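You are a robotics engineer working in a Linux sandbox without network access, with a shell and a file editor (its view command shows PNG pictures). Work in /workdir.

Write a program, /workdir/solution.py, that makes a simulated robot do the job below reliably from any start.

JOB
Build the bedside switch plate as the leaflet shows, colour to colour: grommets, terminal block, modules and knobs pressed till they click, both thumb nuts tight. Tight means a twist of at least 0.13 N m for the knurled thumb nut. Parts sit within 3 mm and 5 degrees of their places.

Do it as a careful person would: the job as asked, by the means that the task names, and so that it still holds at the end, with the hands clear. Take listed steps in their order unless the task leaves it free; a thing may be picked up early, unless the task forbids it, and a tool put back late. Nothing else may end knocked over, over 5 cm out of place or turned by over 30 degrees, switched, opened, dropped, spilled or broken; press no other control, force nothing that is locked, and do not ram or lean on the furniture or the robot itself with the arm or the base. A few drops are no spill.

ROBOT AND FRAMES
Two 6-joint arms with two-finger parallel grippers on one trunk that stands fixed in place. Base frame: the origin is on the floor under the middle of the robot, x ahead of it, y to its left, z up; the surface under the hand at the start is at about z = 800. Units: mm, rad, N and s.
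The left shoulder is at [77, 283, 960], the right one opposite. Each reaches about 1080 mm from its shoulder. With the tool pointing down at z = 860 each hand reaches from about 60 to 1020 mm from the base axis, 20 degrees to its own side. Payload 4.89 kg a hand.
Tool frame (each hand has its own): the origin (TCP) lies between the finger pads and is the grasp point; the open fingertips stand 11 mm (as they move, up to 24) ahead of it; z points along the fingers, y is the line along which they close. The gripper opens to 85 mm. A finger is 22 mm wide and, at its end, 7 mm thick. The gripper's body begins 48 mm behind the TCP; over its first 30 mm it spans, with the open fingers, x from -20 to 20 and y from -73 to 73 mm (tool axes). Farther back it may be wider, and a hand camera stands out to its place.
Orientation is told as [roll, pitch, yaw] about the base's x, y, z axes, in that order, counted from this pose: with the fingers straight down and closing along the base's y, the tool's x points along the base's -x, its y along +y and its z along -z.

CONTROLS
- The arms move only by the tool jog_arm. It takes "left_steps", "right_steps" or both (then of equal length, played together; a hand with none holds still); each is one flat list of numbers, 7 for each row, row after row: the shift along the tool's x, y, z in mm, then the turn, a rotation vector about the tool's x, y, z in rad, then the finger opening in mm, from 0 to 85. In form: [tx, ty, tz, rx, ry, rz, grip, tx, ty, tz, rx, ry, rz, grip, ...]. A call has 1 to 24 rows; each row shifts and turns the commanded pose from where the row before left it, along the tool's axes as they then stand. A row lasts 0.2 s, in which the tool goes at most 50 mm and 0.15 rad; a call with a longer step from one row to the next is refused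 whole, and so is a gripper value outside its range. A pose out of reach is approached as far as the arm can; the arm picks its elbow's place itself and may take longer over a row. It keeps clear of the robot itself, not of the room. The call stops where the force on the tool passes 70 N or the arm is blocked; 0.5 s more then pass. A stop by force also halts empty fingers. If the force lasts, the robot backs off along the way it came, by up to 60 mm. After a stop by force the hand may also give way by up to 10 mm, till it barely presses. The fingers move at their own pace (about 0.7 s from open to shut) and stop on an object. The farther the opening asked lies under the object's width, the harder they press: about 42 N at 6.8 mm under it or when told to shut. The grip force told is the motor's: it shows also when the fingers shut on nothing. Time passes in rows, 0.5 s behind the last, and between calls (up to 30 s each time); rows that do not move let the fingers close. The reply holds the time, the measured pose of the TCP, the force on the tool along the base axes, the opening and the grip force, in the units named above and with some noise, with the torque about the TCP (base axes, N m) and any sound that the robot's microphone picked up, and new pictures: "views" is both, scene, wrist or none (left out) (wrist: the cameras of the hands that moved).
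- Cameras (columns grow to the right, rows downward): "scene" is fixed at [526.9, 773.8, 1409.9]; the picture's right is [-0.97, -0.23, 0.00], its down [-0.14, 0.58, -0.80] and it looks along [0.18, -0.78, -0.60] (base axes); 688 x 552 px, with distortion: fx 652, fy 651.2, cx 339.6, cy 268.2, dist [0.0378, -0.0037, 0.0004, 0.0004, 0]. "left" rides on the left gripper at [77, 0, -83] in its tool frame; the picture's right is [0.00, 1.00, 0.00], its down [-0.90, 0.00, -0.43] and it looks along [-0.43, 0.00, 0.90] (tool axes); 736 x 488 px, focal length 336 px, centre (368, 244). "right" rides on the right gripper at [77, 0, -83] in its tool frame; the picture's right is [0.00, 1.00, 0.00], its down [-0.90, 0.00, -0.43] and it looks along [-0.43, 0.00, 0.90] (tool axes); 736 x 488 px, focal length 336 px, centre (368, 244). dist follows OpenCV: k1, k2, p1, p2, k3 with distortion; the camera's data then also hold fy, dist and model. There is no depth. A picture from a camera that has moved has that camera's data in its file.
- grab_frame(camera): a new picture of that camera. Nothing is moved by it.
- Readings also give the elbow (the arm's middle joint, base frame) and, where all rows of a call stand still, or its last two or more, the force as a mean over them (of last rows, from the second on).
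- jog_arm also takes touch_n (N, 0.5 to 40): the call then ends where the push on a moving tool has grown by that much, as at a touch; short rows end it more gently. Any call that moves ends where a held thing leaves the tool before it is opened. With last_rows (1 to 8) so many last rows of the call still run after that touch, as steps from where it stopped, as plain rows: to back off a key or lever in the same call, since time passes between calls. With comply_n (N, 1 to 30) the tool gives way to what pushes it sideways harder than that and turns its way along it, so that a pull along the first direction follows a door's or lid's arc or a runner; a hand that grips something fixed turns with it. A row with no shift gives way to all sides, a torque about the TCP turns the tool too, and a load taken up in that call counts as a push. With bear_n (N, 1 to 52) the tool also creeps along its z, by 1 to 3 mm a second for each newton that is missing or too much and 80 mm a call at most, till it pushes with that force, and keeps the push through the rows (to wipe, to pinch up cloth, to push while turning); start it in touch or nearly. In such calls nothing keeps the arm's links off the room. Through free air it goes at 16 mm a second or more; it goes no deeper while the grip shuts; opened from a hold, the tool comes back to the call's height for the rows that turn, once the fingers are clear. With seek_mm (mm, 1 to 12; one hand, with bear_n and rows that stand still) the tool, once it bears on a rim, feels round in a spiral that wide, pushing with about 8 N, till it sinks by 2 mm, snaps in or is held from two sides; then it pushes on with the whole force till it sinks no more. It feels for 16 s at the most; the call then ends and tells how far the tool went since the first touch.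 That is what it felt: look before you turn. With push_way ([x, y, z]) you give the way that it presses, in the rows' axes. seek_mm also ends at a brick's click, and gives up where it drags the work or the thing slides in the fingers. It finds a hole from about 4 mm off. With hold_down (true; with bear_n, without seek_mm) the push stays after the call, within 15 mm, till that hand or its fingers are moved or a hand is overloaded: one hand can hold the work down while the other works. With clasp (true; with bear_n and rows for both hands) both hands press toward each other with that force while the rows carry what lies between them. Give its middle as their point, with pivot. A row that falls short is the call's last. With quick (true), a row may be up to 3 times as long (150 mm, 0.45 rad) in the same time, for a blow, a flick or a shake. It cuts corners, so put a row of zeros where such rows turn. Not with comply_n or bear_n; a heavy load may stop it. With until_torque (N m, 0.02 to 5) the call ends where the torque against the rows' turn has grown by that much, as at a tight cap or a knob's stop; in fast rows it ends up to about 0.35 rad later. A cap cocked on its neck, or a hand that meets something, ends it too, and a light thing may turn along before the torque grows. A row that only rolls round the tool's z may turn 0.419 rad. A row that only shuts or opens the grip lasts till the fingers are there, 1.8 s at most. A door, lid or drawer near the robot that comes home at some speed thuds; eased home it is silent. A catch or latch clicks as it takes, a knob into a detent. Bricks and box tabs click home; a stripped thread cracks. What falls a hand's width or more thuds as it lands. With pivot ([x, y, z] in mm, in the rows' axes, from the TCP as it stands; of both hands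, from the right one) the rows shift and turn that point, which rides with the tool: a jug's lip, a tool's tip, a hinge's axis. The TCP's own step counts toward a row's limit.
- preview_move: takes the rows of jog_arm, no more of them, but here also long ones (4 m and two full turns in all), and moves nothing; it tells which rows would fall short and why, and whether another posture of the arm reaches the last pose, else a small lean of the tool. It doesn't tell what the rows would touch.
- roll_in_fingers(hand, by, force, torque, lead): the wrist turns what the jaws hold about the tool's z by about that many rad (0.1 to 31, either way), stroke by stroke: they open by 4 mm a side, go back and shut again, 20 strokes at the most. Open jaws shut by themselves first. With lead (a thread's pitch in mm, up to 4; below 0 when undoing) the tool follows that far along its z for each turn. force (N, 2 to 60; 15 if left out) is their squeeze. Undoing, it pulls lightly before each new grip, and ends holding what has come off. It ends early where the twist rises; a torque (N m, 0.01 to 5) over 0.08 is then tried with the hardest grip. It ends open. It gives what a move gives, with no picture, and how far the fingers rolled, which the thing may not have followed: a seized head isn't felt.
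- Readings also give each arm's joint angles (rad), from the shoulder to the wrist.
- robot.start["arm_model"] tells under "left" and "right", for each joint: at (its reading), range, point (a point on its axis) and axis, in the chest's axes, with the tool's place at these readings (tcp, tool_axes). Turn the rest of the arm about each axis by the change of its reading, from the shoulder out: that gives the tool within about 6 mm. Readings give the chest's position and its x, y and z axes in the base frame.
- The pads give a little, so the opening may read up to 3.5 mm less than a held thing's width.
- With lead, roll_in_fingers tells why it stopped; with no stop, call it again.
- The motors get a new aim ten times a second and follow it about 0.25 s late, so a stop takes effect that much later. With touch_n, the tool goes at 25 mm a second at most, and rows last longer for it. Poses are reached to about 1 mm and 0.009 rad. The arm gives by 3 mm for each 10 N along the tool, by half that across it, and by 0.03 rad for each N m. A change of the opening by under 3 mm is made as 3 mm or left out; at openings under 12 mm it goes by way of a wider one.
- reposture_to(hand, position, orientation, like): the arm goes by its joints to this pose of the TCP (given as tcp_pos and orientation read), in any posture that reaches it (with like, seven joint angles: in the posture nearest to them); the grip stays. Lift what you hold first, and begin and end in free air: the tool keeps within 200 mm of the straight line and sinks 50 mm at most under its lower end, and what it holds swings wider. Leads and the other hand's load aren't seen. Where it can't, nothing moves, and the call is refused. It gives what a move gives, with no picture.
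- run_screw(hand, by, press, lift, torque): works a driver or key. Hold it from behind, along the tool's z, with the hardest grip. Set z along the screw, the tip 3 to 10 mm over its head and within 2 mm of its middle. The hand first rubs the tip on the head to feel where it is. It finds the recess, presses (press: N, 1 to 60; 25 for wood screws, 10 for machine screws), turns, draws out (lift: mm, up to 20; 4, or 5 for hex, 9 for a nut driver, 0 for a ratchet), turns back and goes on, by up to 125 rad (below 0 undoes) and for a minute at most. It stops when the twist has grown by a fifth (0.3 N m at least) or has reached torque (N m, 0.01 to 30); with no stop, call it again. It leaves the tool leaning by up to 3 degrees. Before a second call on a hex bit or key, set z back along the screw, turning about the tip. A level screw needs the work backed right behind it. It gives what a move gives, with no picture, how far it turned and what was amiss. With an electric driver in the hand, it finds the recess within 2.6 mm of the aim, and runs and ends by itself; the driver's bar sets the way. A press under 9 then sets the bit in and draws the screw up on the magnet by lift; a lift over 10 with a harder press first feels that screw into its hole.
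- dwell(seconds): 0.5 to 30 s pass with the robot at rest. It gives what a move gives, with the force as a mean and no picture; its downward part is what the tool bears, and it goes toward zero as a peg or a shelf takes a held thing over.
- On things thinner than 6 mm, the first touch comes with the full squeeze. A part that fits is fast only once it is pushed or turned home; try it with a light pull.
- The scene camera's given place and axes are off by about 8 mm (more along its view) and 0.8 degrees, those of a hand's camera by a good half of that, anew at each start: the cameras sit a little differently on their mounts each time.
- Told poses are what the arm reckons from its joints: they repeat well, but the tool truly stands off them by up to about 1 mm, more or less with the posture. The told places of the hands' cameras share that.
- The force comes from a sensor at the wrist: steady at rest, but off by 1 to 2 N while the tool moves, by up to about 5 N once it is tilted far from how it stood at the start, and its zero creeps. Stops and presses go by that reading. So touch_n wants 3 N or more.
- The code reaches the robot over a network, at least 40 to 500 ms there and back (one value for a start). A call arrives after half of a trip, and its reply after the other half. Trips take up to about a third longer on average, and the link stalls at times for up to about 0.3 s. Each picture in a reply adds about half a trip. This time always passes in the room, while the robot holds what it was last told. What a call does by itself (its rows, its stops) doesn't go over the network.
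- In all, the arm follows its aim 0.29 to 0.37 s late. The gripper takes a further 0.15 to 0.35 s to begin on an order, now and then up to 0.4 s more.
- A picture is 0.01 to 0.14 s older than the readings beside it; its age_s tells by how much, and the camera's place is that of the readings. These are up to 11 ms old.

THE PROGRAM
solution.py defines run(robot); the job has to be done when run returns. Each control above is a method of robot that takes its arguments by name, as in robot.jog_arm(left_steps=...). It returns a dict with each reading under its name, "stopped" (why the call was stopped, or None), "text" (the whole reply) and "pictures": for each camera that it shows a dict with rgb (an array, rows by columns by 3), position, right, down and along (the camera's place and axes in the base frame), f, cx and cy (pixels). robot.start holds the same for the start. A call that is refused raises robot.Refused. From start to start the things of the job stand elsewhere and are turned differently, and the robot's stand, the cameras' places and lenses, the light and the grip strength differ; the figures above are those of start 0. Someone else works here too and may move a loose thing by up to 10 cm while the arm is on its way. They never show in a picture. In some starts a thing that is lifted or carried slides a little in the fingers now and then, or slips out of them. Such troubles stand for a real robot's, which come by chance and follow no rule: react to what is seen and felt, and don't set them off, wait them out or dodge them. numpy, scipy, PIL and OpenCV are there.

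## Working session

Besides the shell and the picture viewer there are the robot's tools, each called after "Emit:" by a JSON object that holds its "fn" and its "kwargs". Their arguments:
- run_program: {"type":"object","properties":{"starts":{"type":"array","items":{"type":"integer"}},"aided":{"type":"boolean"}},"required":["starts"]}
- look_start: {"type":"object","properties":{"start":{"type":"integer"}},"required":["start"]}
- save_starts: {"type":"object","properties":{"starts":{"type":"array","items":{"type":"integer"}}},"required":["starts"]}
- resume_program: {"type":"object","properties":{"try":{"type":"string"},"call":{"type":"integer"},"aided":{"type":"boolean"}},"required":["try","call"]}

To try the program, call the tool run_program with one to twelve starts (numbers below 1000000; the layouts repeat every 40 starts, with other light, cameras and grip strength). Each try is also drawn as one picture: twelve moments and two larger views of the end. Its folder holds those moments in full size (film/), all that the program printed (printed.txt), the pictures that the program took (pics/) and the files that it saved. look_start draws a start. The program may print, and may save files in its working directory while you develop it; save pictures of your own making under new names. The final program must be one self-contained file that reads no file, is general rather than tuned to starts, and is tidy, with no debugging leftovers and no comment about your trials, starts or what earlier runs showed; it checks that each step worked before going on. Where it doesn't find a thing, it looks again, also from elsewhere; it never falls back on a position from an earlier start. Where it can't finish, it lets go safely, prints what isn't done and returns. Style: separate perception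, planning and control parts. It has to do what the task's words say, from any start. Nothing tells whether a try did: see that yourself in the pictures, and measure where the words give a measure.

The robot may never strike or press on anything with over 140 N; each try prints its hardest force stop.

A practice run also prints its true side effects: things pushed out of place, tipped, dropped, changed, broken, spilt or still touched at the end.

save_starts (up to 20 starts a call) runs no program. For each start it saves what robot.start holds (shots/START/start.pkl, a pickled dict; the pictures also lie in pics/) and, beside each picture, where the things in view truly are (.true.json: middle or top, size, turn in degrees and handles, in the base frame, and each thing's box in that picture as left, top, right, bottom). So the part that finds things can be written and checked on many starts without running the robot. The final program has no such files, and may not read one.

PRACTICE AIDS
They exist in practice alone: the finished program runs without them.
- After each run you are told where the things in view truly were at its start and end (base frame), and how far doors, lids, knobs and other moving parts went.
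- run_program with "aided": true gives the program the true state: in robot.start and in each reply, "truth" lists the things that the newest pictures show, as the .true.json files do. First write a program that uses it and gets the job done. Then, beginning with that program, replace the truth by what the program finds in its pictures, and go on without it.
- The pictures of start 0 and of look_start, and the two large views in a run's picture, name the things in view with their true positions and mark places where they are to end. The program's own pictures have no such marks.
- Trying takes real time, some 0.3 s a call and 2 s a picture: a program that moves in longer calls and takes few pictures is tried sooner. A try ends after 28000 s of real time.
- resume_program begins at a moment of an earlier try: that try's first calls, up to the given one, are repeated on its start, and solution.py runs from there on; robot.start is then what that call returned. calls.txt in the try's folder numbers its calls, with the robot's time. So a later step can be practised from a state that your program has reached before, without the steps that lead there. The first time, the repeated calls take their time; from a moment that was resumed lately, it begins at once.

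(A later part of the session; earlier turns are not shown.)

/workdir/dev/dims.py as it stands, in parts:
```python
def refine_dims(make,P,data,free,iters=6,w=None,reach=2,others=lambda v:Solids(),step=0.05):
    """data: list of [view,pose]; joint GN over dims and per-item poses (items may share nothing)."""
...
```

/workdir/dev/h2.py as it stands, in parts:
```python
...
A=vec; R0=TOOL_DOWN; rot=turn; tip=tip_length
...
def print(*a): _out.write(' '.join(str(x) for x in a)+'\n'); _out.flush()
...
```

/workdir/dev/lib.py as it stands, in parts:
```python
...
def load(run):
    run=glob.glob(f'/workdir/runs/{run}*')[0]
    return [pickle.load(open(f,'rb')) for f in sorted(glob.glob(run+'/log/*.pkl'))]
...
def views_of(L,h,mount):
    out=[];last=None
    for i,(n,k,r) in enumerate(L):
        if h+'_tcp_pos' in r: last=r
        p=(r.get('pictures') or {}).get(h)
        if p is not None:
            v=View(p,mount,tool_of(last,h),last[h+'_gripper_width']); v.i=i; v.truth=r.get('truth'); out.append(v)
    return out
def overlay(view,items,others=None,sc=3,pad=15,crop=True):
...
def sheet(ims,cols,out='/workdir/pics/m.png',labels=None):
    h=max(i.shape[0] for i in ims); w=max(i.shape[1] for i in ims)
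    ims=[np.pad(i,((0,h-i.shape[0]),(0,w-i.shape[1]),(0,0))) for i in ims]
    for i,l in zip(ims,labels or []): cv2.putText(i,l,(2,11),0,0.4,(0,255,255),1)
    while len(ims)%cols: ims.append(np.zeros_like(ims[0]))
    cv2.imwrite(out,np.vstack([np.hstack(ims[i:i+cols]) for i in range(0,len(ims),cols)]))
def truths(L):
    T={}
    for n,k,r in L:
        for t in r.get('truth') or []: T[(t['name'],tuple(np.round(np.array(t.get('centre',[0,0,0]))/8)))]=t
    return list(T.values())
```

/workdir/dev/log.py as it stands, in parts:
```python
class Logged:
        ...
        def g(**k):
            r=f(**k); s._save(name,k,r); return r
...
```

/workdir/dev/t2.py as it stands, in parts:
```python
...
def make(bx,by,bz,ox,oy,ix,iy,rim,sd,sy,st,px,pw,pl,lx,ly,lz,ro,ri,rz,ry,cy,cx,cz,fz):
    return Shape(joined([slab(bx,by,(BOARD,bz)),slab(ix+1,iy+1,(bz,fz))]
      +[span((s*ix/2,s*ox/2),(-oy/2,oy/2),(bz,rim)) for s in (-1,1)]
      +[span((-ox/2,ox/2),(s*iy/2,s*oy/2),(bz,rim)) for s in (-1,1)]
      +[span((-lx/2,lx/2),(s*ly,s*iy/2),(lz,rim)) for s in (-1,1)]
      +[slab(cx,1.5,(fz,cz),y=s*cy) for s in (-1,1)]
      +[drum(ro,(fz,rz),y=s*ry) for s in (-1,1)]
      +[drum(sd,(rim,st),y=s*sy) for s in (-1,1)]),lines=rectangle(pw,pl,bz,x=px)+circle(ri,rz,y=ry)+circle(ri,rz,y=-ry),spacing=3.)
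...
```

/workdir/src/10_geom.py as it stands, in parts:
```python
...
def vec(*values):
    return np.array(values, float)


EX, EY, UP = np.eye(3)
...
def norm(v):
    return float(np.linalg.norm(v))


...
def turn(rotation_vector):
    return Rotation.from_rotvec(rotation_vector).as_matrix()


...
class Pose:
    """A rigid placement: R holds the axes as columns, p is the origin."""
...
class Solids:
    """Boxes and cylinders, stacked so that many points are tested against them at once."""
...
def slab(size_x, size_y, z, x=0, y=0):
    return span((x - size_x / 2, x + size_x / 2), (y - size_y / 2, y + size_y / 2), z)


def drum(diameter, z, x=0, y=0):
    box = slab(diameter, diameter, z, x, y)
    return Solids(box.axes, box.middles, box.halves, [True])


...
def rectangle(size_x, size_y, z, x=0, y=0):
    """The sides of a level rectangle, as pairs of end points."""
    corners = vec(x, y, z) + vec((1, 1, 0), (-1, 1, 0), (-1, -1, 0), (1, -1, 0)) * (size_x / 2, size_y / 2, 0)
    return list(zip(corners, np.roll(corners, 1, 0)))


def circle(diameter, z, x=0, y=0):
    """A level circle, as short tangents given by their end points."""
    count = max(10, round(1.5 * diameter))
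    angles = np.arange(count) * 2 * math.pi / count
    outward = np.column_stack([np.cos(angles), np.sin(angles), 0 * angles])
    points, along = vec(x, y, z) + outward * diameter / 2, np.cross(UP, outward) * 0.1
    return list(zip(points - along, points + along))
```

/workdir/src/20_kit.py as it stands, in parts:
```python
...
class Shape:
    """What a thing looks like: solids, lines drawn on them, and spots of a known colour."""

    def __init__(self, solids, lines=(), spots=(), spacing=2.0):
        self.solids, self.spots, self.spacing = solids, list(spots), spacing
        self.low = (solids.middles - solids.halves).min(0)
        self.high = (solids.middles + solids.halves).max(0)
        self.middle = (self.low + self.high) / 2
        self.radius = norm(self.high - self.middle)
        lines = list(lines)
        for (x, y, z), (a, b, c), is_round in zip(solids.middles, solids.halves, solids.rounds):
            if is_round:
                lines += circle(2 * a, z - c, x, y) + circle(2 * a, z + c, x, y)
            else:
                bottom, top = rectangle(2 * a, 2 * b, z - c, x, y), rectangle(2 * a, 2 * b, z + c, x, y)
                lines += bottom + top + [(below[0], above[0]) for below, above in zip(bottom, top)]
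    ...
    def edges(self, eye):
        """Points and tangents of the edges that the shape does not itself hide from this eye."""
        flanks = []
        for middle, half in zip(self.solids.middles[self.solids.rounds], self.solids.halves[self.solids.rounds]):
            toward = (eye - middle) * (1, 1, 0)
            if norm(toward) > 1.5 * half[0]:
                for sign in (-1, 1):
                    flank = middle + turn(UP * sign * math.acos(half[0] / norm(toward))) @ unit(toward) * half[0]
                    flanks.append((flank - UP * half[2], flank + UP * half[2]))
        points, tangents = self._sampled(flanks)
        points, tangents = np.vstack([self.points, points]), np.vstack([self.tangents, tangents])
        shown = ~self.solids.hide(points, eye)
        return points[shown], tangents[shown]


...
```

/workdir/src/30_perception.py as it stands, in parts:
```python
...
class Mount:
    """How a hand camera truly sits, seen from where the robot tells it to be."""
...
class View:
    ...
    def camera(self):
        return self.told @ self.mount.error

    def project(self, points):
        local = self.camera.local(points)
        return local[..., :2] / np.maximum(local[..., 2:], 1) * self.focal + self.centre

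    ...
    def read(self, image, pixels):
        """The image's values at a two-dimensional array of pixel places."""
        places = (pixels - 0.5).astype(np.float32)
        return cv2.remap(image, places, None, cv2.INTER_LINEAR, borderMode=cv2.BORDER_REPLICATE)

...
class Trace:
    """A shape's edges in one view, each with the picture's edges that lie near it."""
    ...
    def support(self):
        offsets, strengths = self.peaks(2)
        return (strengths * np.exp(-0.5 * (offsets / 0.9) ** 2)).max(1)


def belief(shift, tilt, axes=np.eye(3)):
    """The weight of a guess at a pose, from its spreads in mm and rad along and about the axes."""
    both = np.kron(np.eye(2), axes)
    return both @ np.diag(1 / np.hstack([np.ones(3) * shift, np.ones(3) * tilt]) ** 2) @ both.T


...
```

Emit:
{"fn": "run_program", "kwargs": {"starts": [0,6,29], "aided": true}}

```text
start 0: the program ran to its end; ended at 232 s after 102 calls; force stops 0; side effects: none; picture: runs/016_start0/film.png
truly, at the start (base frame, mm): grey grid frame middle [730.0, 315.0, 816.0], turned -90.0 degrees; brass faceplate middle [825.0, 315.0, 824.0], turned -90.0 degrees; rubber cable grommet middle [660.0, 245.0, 820.0], turned -90.0 degrees; rubber cable grommet middle [670.0, 329.0, 820.0], turned -89.0 degrees; earth terminal block middle [659.0, 377.0, 819.0], turned -91.0 degrees; rocker switch module middle [774.0, -259.0, 824.0], turned 103.0 degrees; red dimmer module middle [856.0, 21.0, 824.0], turned 155.0 degrees; blue dimmer module middle [656.0, 4.0, 824.0], turned -54.0 degrees; charger module middle [759.0, -91.0, 824.0], turned -164.0 degrees; knurled thumb nut middle [604.0, -63.0, 809.0], turned 90.0 degrees; red dimmer knob middle [657.0, -113.0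, 820.0], turned 7.0 degrees; knurled thumb nut middle [645.0, -213.0, 819.0], turned -135.0 degrees; blue dimmer knob middle [673.0, -255.0, 820.0], turned -131.0 degrees; glue gun switch middle [750.0, -520.0, 949.0], turned to -8.0 degrees (shut -8.0, open 8.0); glue gun trigger middle [741.0, -505.0, 885.0], slid to -0.0 (shut 0.0, open 12.0); arbor press ram middle [975.0, -230.0, 990.0], slid to -0.0 (shut 0.0, open 40.0)
truly, at the end (base frame, mm): grey grid frame middle [730.0, 315.0, 816.0], turned -90.0 degrees; brass faceplate middle [825.0, 315.0, 824.0], turned -90.0 degrees; rubber cable grommet middle [660.0, 245.0, 820.0], turned -90.0 degrees; rubber cable grommet middle [670.0, 329.0, 820.0], turned -89.0 degrees; earth terminal block middle [659.0, 377.0, 819.0], turned -91.0 degrees; rocker switch module middle [774.0, -259.0, 824.0], turned 103.0 degrees; red dimmer module middle [856.0, 21.0, 824.0], turned 155.0 degrees; blue dimmer module middle [656.0, 4.0, 824.0], turned -54.0 degrees; charger module middle [759.0, -91.0, 824.0], turned -164.0 degrees; knurled thumb nut middle [604.0, -63.0, 809.0], turned 90.0 degrees; red dimmer knob middle [657.0, -113.0, 820.0], turned 7.0 degrees; knurled thumb nut middle [645.0, -213.0, 819.0], turned -135.0 degrees; blue dimmer knob middle [673.0, -255.0, 820.0], turned -131.0 degrees; glue gun switch middle [750.0, -520.0, 949.0], turned to -8.0 degrees (shut -8.0, open 8.0); glue gun trigger middle [741.0, -505.0, 885.0], slid to -0.0 (shut 0.0, open 12.0); drill driver chuck middle [837.0, 510.0, 1007.0], turned to -0.0 degrees (shut 0.0, open 360.0)
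truly, parts that move: glue gun switch turns from -8 (shut) to 8 (open) degrees: -8 at the start, -8 to -8 on the way, -8 at the end; glue gun trigger slides from 0 (shut) to 12 (open) mm: -0 at the start, -0 to -0 on the way, -0 at the end; arbor press ram slides from 0 (shut) to 40 (open) mm: -0 at the start, -0 to -0 on the way, -0 at the end; drill driver chuck turns from 0 (shut) to 360 (open) degrees: -0 at the start, -0 to -0 on the way, -0 at the end; drill driver battery release button slides from 0 (shut) to 4 (open) mm: -0 at the start, -0 to -0 on the way, -0 at the end; fluted dowel slides from 0 (shut) to 25 (open) mm: 0 at the start, 0 to 0 on the way, 0 at the end

start 6: the program ran to its end; ended at 157 s after 77 calls; force stops 0; side effects: none; picture: runs/016_start6/film.png
truly, at the start (base frame, mm): grey grid frame middle [780.0, 315.0, 816.0], turned -90.0 degrees; brass faceplate middle [894.0, 341.0, 824.0], turned 87.0 degrees; rubber cable grommet middle [710.0, 245.0, 820.0], turned -90.0 degrees; rubber cable grommet middle [726.0, 280.0, 820.0], turned -172.0 degrees; earth terminal block middle [736.0, 358.0, 819.0], turned 93.0 degrees; rocker switch module middle [935.0, -215.0, 824.0], turned 153.0 degrees; red dimmer module middle [903.0, 40.0, 824.0], turned 179.0 degrees; blue dimmer module middle [929.0, -157.0, 824.0], turned -156.0 degrees; charger module middle [909.0, -80.0, 824.0], turned 140.0 degrees; knurled thumb nut middle [880.0, -233.0, 819.0], turned -125.0 degrees; red dimmer knob middle [771.0, -87.0, 820.0], turned -79.0 degrees; knurled thumb nut middle [783.0, -264.0, 819.0], turned 52.0 degrees; blue dimmer knob middle [639.0, -96.0, 808.0], turned 44.0 degrees; drill driver chuck middle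 [887.0, 510.0, 1007.0], turned to -0.0 degrees (shut 0.0, open 360.0); mounted steel back box middle [800.0, 90.0, 851.0], turned -90.0 degrees
truly, at the end (base frame, mm): grey grid frame middle [780.0, 315.0, 816.0], turned -90.0 degrees; brass faceplate middle [894.0, 341.0, 824.0], turned 87.0 degrees; rubber cable grommet middle [710.0, 245.0, 820.0], turned -90.0 degrees; rubber cable grommet middle [726.0, 280.0, 820.0], turned -172.0 degrees; earth terminal block middle [736.0, 358.0, 819.0], turned 93.0 degrees; rocker switch module middle [935.0, -215.0, 824.0], turned 153.0 degrees; red dimmer module middle [903.0, 40.0, 824.0], turned 179.0 degrees; blue dimmer module middle [929.0, -157.0, 824.0], turned -156.0 degrees; charger module middle [909.0, -80.0, 824.0], turned 140.0 degrees; knurled thumb nut middle [880.0, -233.0, 819.0], turned -125.0 degrees; red dimmer knob middle [771.0, -87.0, 820.0], turned -79.0 degrees; knurled thumb nut middle [783.0, -264.0, 819.0], turned 52.0 degrees; blue dimmer knob middle [639.0, -96.0, 808.0], turned 44.0 degrees; glue gun switch middle [800.0, -520.0, 949.0], turned to -8.0 degrees (shut -8.0, open 8.0); glue gun trigger middle [791.0, -504.0, 885.0], slid to -0.0 (shut 0.0, open 12.0); glue gun middle [786.0, -496.0, 873.0], turned -150.0 degrees
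truly, parts that move: drill driver chuck turns from 0 (shut) to 360 (open) degrees: -0 at the start, -0 to -0 on the way, -0 at the end; drill driver battery release button slides from 0 (shut) to 4 (open) mm: -0 at the start, -0 to -0 on the way, -0 at the end; drill driver trigger slides from 0 (shut) to 8 (open) mm: -0 at the start, -0 to -0 on the way, -0 at the end; arbor press ram slides from 0 (shut) to 40 (open) mm: -0 at the start, -0 to -0 on the way, -0 at the end; fluted dowel slides from 0 (shut) to 25 (open) mm: 0 at the start, 0 to 0 on the way, 0 at the end; glue gun trigger slides from 0 (shut) to 12 (open) mm: -0 at the start, -0 to -0 on the way, -0 at the end; glue gun switch turns from -8 (shut) to 8 (open) degrees: -8 at the start, -8 to -8 on the way, -8 at the end

start 29: the program ran to its end; ended at 163 s after 83 calls; force stops 0; side effects: none; picture: runs/016_start29/film.png
truly, at the start (base frame, mm): grey grid frame middle [699.0, 287.0, 816.0], turned -88.0 degrees; brass faceplate middle [775.0, 315.0, 824.0], turned -90.0 degrees; rubber cable grommet middle [600.0, 238.0, 820.0], turned 116.0 degrees; rubber cable grommet middle [610.0, 295.0, 820.0], turned -90.0 degrees; earth terminal block middle [606.0, 337.0, 819.0], turned -99.0 degrees; rocker switch module middle [827.0, -223.0, 824.0], turned -80.0 degrees; red dimmer module middle [819.0, -42.0, 824.0], turned -124.0 degrees; blue dimmer module middle [822.0, -106.0, 824.0], turned -147.0 degrees; charger module middle [833.0, 112.0, 824.0], turned -14.0 degrees; knurled thumb nut middle [731.0, -156.0, 819.0], turned -1.0 degrees; red dimmer knob middle [682.0, -282.0, 813.0], turned -54.0 degrees; knurled thumb nut middle [551.0, -199.0, 809.0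], turned -88.0 degrees; blue dimmer knob middle [524.0, -84.0, 808.0], turned -160.0 degrees; drill driver chuck middle [787.0, 510.0, 1007.0], turned to -0.0 degrees (shut 0.0, open 360.0); drill driver trigger middle [882.0, 510.0, 959.0], slid to -0.0 (shut 0.0, open 8.0); drill driver middle [895.0, 510.0, 944.0], turned 90.0 degrees
truly, at the end (base frame, mm): grey grid frame middle [699.0, 287.0, 816.0], turned -88.0 degrees; brass faceplate middle [775.0, 315.0, 824.0], turned -90.0 degrees; rubber cable grommet middle [600.0, 238.0, 820.0], turned 116.0 degrees; rubber cable grommet middle [610.0, 295.0, 820.0], turned -90.0 degrees; earth terminal block middle [606.0, 337.0, 819.0], turned -99.0 degrees; rocker switch module middle [827.0, -223.0, 824.0], turned -80.0 degrees; red dimmer module middle [819.0, -42.0, 824.0], turned -124.0 degrees; blue dimmer module middle [822.0, -106.0, 824.0], turned -147.0 degrees; charger module middle [833.0, 112.0, 824.0], turned -14.0 degrees; knurled thumb nut middle [731.0, -156.0, 819.0], turned -1.0 degrees; red dimmer knob middle [682.0, -282.0, 813.0], turned -54.0 degrees; knurled thumb nut middle [551.0, -199.0, 809.0], turned -88.0 degrees; blue dimmer knob middle [524.0, -84.0, 808.0], turned -160.0 degrees; glue gun switch middle [700.0, -520.0, 949.0], turned to -8.0 degrees (shut -8.0, open 8.0); drill driver chuck middle [787.0, 510.0, 1007.0], turned to -0.0 degrees (shut 0.0, open 360.0); glue gun trigger middle [691.0, -505.0, 885.0], slid to -0.0 (shut 0.0, open 12.0)
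truly, parts that move: drill driver chuck turns from 0 (shut) to 360 (open) degrees: -0 at the start, -0 to -0 on the way, -0 at the end; drill driver trigger slides from 0 (shut) to 8 (open) mm: -0 at the start, -0 to -0 on the way, -0 at the end; drill driver battery release button slides from 0 (shut) to 4 (open) mm: -0 at the start, -0 to -0 on the way, -0 at the end; arbor press ram slides from 0 (shut) to 40 (open) mm: -0 at the start, -0 to -0 on the way, -0 at the end; fluted dowel slides from 0 (shut) to 25 (open) mm: 0 at the start, 0 to 0 on the way, 0 at the end; glue gun trigger slides from 0 (shut) to 12 (open) mm: -0 at the start, -0 to -0 on the way, -0 at the end; glue gun switch turns from -8 (shut) to 8 (open) degrees: -8 at the start, -8 to -8 on the way, -8 at the end
```

```bash
cd /workdir && cat > dev/t6.py <<'E'
exec(open('/workdir/dev/lib.py').read())
import re
ims=[];lab=[];S=[];CAL={}
for s in (0,6,29):
    L=load(f'016_start{s}'); T=truths(L)
    B=[t for t in T if 'back box' in t['name']][0]; g=Pose(None,[*B['centre'][:2],833]); VV={}
    for h in ('left','right'):
        m=Mount(); A=views_of(L,h,m); V=A[3:7] if h=='left' else A[1:5]; res=[]
        for dz in (-9,0,9):
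            p=g; m.error=Pose(None,(0,0,dz))
            for se in (22,6): p=fit(BACK_BOX,g,belief((10,10,1),(.003,.003,.02)),V,Solids(),reaches=(4,4,3,2),search=se,mount=m,start=p)
            res.append((np.mean([Trace(v,BACK_BOX,p,Solids()).support().mean() for v in V]),p,m.error))
        sc,p,m.error=max(res,key=lambda r:r[0]); print(s,h,'%.2f'%sc,p.p-g.p,m.error.p); VV[h]=A; CAL[s,h]=(m.error.R,m.error.p,p.R,p.p)
    for l in open(f'runs/016_start{s}/out.txt'):
        k=re.match(r'(\w+) (.*) \[(.*)\] (\S+) (\S+) (\d+)',l)
        if not k: continue
        h,n,c,yaw,tilt,i=k.groups(); c=vec(*map(float,c.split())); V=[v for v in VV[h] if v.i>int(i)][:3]
        S.append((s,h,n,c,float(yaw),float(tilt),[v.i for v in V]))
        if 'frame' in n or 'plate' in n: continue
        v=V[1]; u=v.project(c); rad=int(26*336/norm(v.camera.p-c)*(1.2 if 'module' in n else .7))
        im=cv2.resize(v.rgb[int(u[1])-rad:int(u[1])+rad,int(u[0])-rad:int(u[0])+rad,::-1][::-1,::-1],(220,220),interpolation=cv2.INTER_CUBIC)
        ims.append((255*(im/255.)**.7).astype(np.uint8)); lab.append('%d %s t%s'%(s,n[-14:],tilt))
pickle.dump((S,CAL),open('dev/s016.pkl','wb'))
sheet(ims,6,labels=lab)
E
python3 dev/t6.py
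```

```text
0 left 0.68 [-0.03  0.73 -1.4 ] [ 5.03 -1.23 -7.18]
0 right 0.66 [-1.31  1.15 -1.83] [0.72 0.57 1.75]
6 left 0.70 [ 0.13 -1.27  0.44] [ 2.86  3.63 -3.51]Traceback (most recent call last):
  File "/workdir/dev/t6.py", line 12, in <module>
    res.append((np.mean([Trace(v,BACK_BOX,p,Solids()).support().mean() for v in V]),p,m.error))
                         ~~~~~~~~~~~~~~~~~~~~~~~~~~~~~~~~~~~~^^
  File "/workdir/src/30_perception.py", line 114, in support
    offsets, strengths = self.peaks(2)
                         ~~~~~~~~~~^^^
  File "/workdir/src/30_perception.py", line 90, in peaks
    power, strength = self.view.edge_power(places, self.normals)
                      ~~~~~~~~~~~~~~~~~~~~^^^^^^^^^^^^^^^^^^^^^^
  File "/workdir/src/30_perception.py", line 66, in edge_power
    slopes = self.read(self.slopes, pixels)
  File "/workdir/src/30_perception.py", line 62, in read
    return cv2.remap(image, places, None, cv2.INTER_LINEAR, borderMode=cv2.BORDER_REPLICATE)
           ~~~~~~~~~^^^^^^^^^^^^^^^^^^^^^^^^^^^^^^^^^^^^^^^^^^^^^^^^^^^^^^^^^^^^^^^^^^^^^^^^
cv2.error: OpenCV(4.12.0) /io/opencv/modules/imgproc/src/imgwarp.cpp:1703: error: (-215:Assertion failed) !_map1.empty() in function 'remap'
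```

View /workdir/pics/m.png

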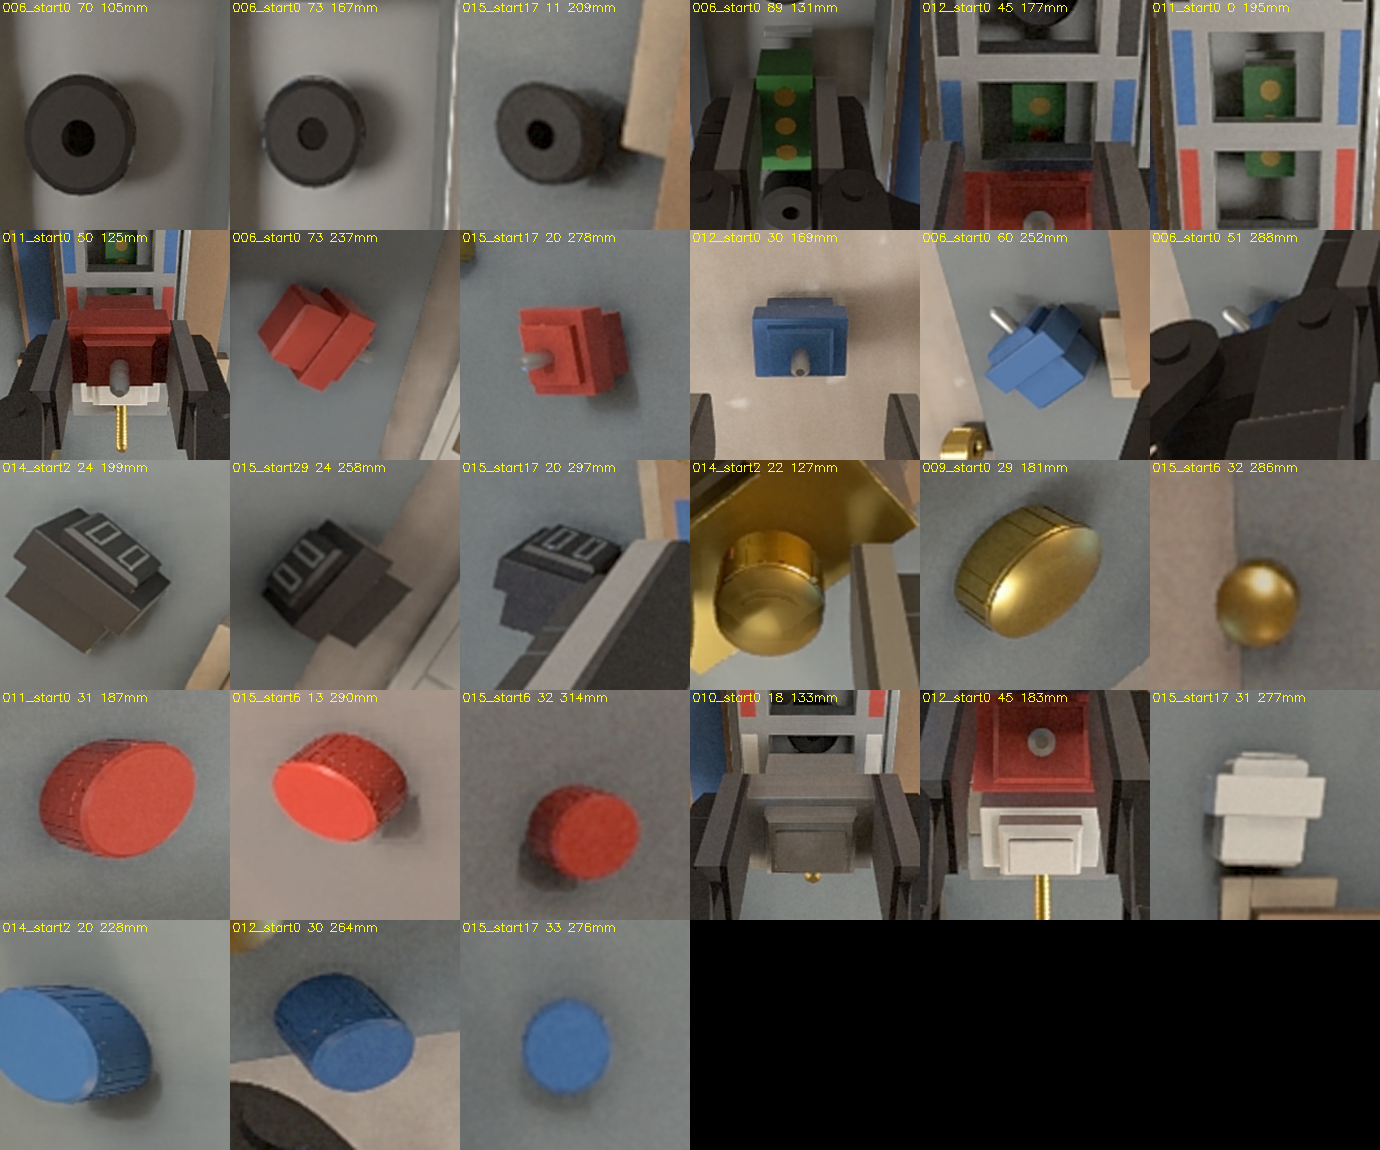

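```bash
cd /workdir && rm pics/m.png && python3 - <<'E'
s=open('src/30_perception.py').read()
s=s.replace('''        places = (pixels - 0.5).astype(np.float32)
''','''        if not pixels.size:
            return np.zeros(pixels.shape[:2] + image.shape[2:])
        places = (pixels - 0.5).astype(np.float32)
''')
open('src/30_perception.py','w').write(s)
s=open('dev/t6.py').read()
s=s.replace("V=A[3:7] if h=='left' else A[1:5]","V=[v for v in A[1:] if norm(v.project(g.p+(0,0,7))-(368,244))<25 and norm(v.camera.p-g.p)<260][:4]")
open('dev/t6.py','w').write(s)
E
python3 dev/t6.py
```

```text
0 left 0.68 [-0.03  0.73 -1.4 ] [ 5.03 -1.23 -7.18]
0 right 0.67 [-1.31  1.14 -1.83] [0.98 0.63 1.76]
6 left 0.70 [ 0.13 -1.27  0.44] [ 2.86  3.63 -3.51]
6 right 0.56 [-2.74 -1.41  0.17] [ 0.37 -2.1   3.71]
29 left 0.67 [0.24 1.08 0.18] [-0.43 -1.17 -1.59]
29 right 0.64 [-0.81  0.78  0.17] [-1.89 -3.07 -5.64]
```

View /workdir/pics/m.png

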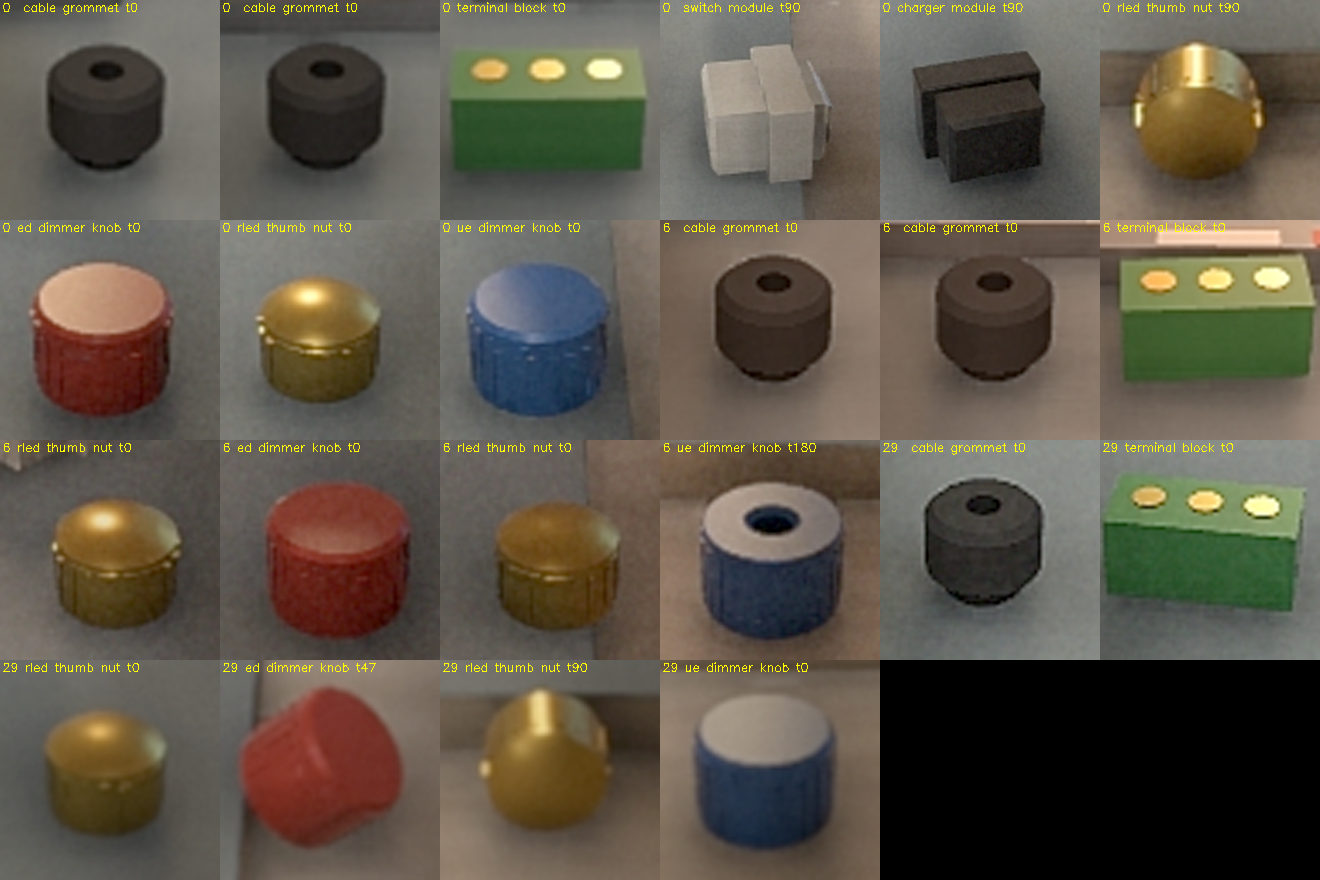

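```bash
cd /workdir && python3 - <<'E'
s=open('src/20_kit.py').read()
s=s.replace('''    """What a thing looks like: solids, lines drawn on them, and spots of a known colour."""

    def __init__(self, solids, lines=(), spots=(), spacing=2.0):
        self.solids, self.spots, self.spacing = solids, list(spots), spacing
        self.low = (solids.middles - solids.halves).min(0)
        self.high = (solids.middles + solids.halves).max(0)
''','''    """What a thing looks like: solids with sharp edges, smooth ones, and lines drawn on them."""

    def __init__(self, solids, lines=(), smooth=Solids(), spacing=2.0):
        self.sharp, self.solids, self.spacing = solids, solids + smooth, spacing
        self.low = (self.solids.middles - self.solids.halves).min(0)
        self.high = (self.solids.middles + self.solids.halves).max(0)
''')
s=s.replace("zip(self.solids.middles[self.solids.rounds], self.solids.halves[self.solids.rounds])","zip(self.sharp.middles[self.sharp.rounds], self.sharp.halves[self.sharp.rounds])")
open('src/20_kit.py','w').write(s)
E
cat > dev/t7.py <<'E'
exec(open('/workdir/dev/lib.py').read()); exec(open('/workdir/dev/dims.py').read())
S,CAL=pickle.load(open('dev/s016.pkl','rb')); VV={}
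for s in (0,6,29):
    L=load(f'016_start{s}')
    for h in ('left','right'):
        m=Mount(); m.error=Pose(*CAL[s,h][:2])
        if (s,h)==(6,'right'): m.error=Pose(turn(vec(22,-.4,-5.4)/1000),(1.4,.1,6.5))
        need={i for x in S if x[:2]==(s,h) for i in x[6]}
        VV[s,h]={v.i:v for v in views_of(L,h,m) if v.i in need}
ims=[]
def go(word,make,P,fixed=(),H=16):
    data=[]; sh=make(**P)
    for s,h,n,c,yaw,tilt,idx in S:
        if word not in n or tilt==47: continue
        V=[VV[s,h][i] for i in idx]; V=[v for v in V if norm(v.project(c)-(368,244))<30]
        if len(V)<2: continue
        Rs=[turn(UP*math.radians(yaw+90))] if tilt==0 else [turn(EX*math.pi)] if tilt==180 else [turn(UP*(math.radians(yaw)+a))@turn(UP*math.pi/2)@turn(EX*math.pi/2) for a in np.arange(4)*math.pi/2]
        best=None
        for R in Rs:
            g=Pose(R,c-R@sh.middle); w=belief(3,(.01,.01,.05))
            p=fit(sh,g,w,V,Solids(),reaches=(4,3,2,2),search=5); sc=np.mean([Trace(v,sh,p,Solids()).support().mean() for v in V])
            if best is None or sc>best[0]: best=(sc,p)
        for v in V: data.append([[v],best[1],belief(.5,(.003,.003,.02))])
    print(word,len(data),end=' ')
    P=refine_dims(make,P,data,[k for k in P if k not in fixed],iters=6)
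    sh=make(**P)
    for i in (0,1,len(data)-1): ims.append(overlay(data[i][0][0],[(sh,data[i][1])],sc=260,pad=5))
go('grommet',lambda d,z0,z1,dt,dh,db,zt,zb:Shape(drum(d,(z0,z1)),circle(dt,zt)+circle(dh,zt)+circle(db,zb),drum(db,(zb,z0))+drum(dt,(z1,zt))),dict(d=19,z0=4.5,z1=14.5,dt=16,dh=6,db=11,zt=16,zb=0),('zt','zb'))
go('block',lambda x,y,z,d,dy:Shape(slab(x,y,(0,z)),circle(d,z)+circle(d,z,y=dy)+circle(d,z,y=-dy)),dict(x=14,y=30,z=15,d=5,dy=9))
go('nut',lambda d,z1,dt,zt:Shape(drum(d,(0,z1)),circle(5.5,0),drum(dt,(z1,zt))),dict(d=19,z1=11,dt=10,zt=13.5),('dt','zt'))
go('knob',lambda d,z1,dh:Shape(drum(d,(0,z1)),circle(dh,0)),dict(d=22,z1=15,dh=7.5))
go('module',lambda bx,by,z1,fx,fy,z2,tx,ty,z3:Shape(slab(bx,by,(0,z1))+slab(fx,fy,(z1,z2))+slab(tx,ty,(z2,z3))),dict(bx=26,by=20,z1=15,fx=34,fy=24,z2=27,tx=23,ty=20,z3=32))
Y=(-42,-14,14,42)
go('frame',lambda x,y,z,wx,wy,d,mx,mw,ml:Shape(slab(x,y,(0,z)),[l for q in Y for l in rectangle(wx,wy,z,y=q)+rectangle(mw,ml,z,mx,q)+rectangle(mw,ml,z,-mx,q)]+circle(d,z,y=68)+circle(d,z,y=-68),spacing=3.),dict(x=46,y=150,z=8,wx=27,wy=21.2,d=6.4,mx=20,mw=5,ml=22))
go('plate',lambda x,y,z,wx,wy,d:Shape(slab(x,y,(0,z)),[l for q in Y for l in rectangle(wx,wy,z,y=q)]+circle(d,z,y=68)+circle(d,z,y=-68),spacing=3.),dict(x=56,y=160,z=24,wx=24.5,wy=21.5,d=6.6))
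sheet(ims,6)
E
time python3 dev/t7.py
```

```text
grommet 15 support 0.744 d=18.86(0.06) z0=4.82(0.11) z1=14.28(0.08) dt=16.67(0.09) dh=5.40(0.12) db=11.00(3.00)
block 9 support 0.799 x=14.12(0.08) y=30.00(0.09) z=14.47(0.10) d=5.13(0.09) dy=9.01(0.08)
nut 18 support 0.677 d=18.83(0.06) z1=11.45(0.08)
knob 15 support 0.760 d=21.96(0.05) z1=14.54(0.09) dh=6.83(0.26)
module 6 support 0.660 bx=25.88(0.12) by=19.71(0.16) z1=15.08(0.08) fx=33.85(0.12) fy=23.15(0.16) z2=26.66(0.09) tx=23.07(0.21) ty=18.60(0.22) z3=31.03(0.11)
frame 9 support 0.798 x=45.52(0.06) y=149.84(0.11) z=8.06(0.07) wx=26.89(0.07) wy=21.08(0.06) d=6.12(0.10) mx=19.94(0.03) mw=5.17(0.05) ml=22.02(0.11)
plate 6 support 0.826 x=55.99(0.07) y=159.82(0.13) z=23.17(0.08) wx=24.53(0.09) wy=20.88(0.07) d=6.31(0.12)
real	0m10.222s
user	0m9.925s
sys	0m0.484s
```

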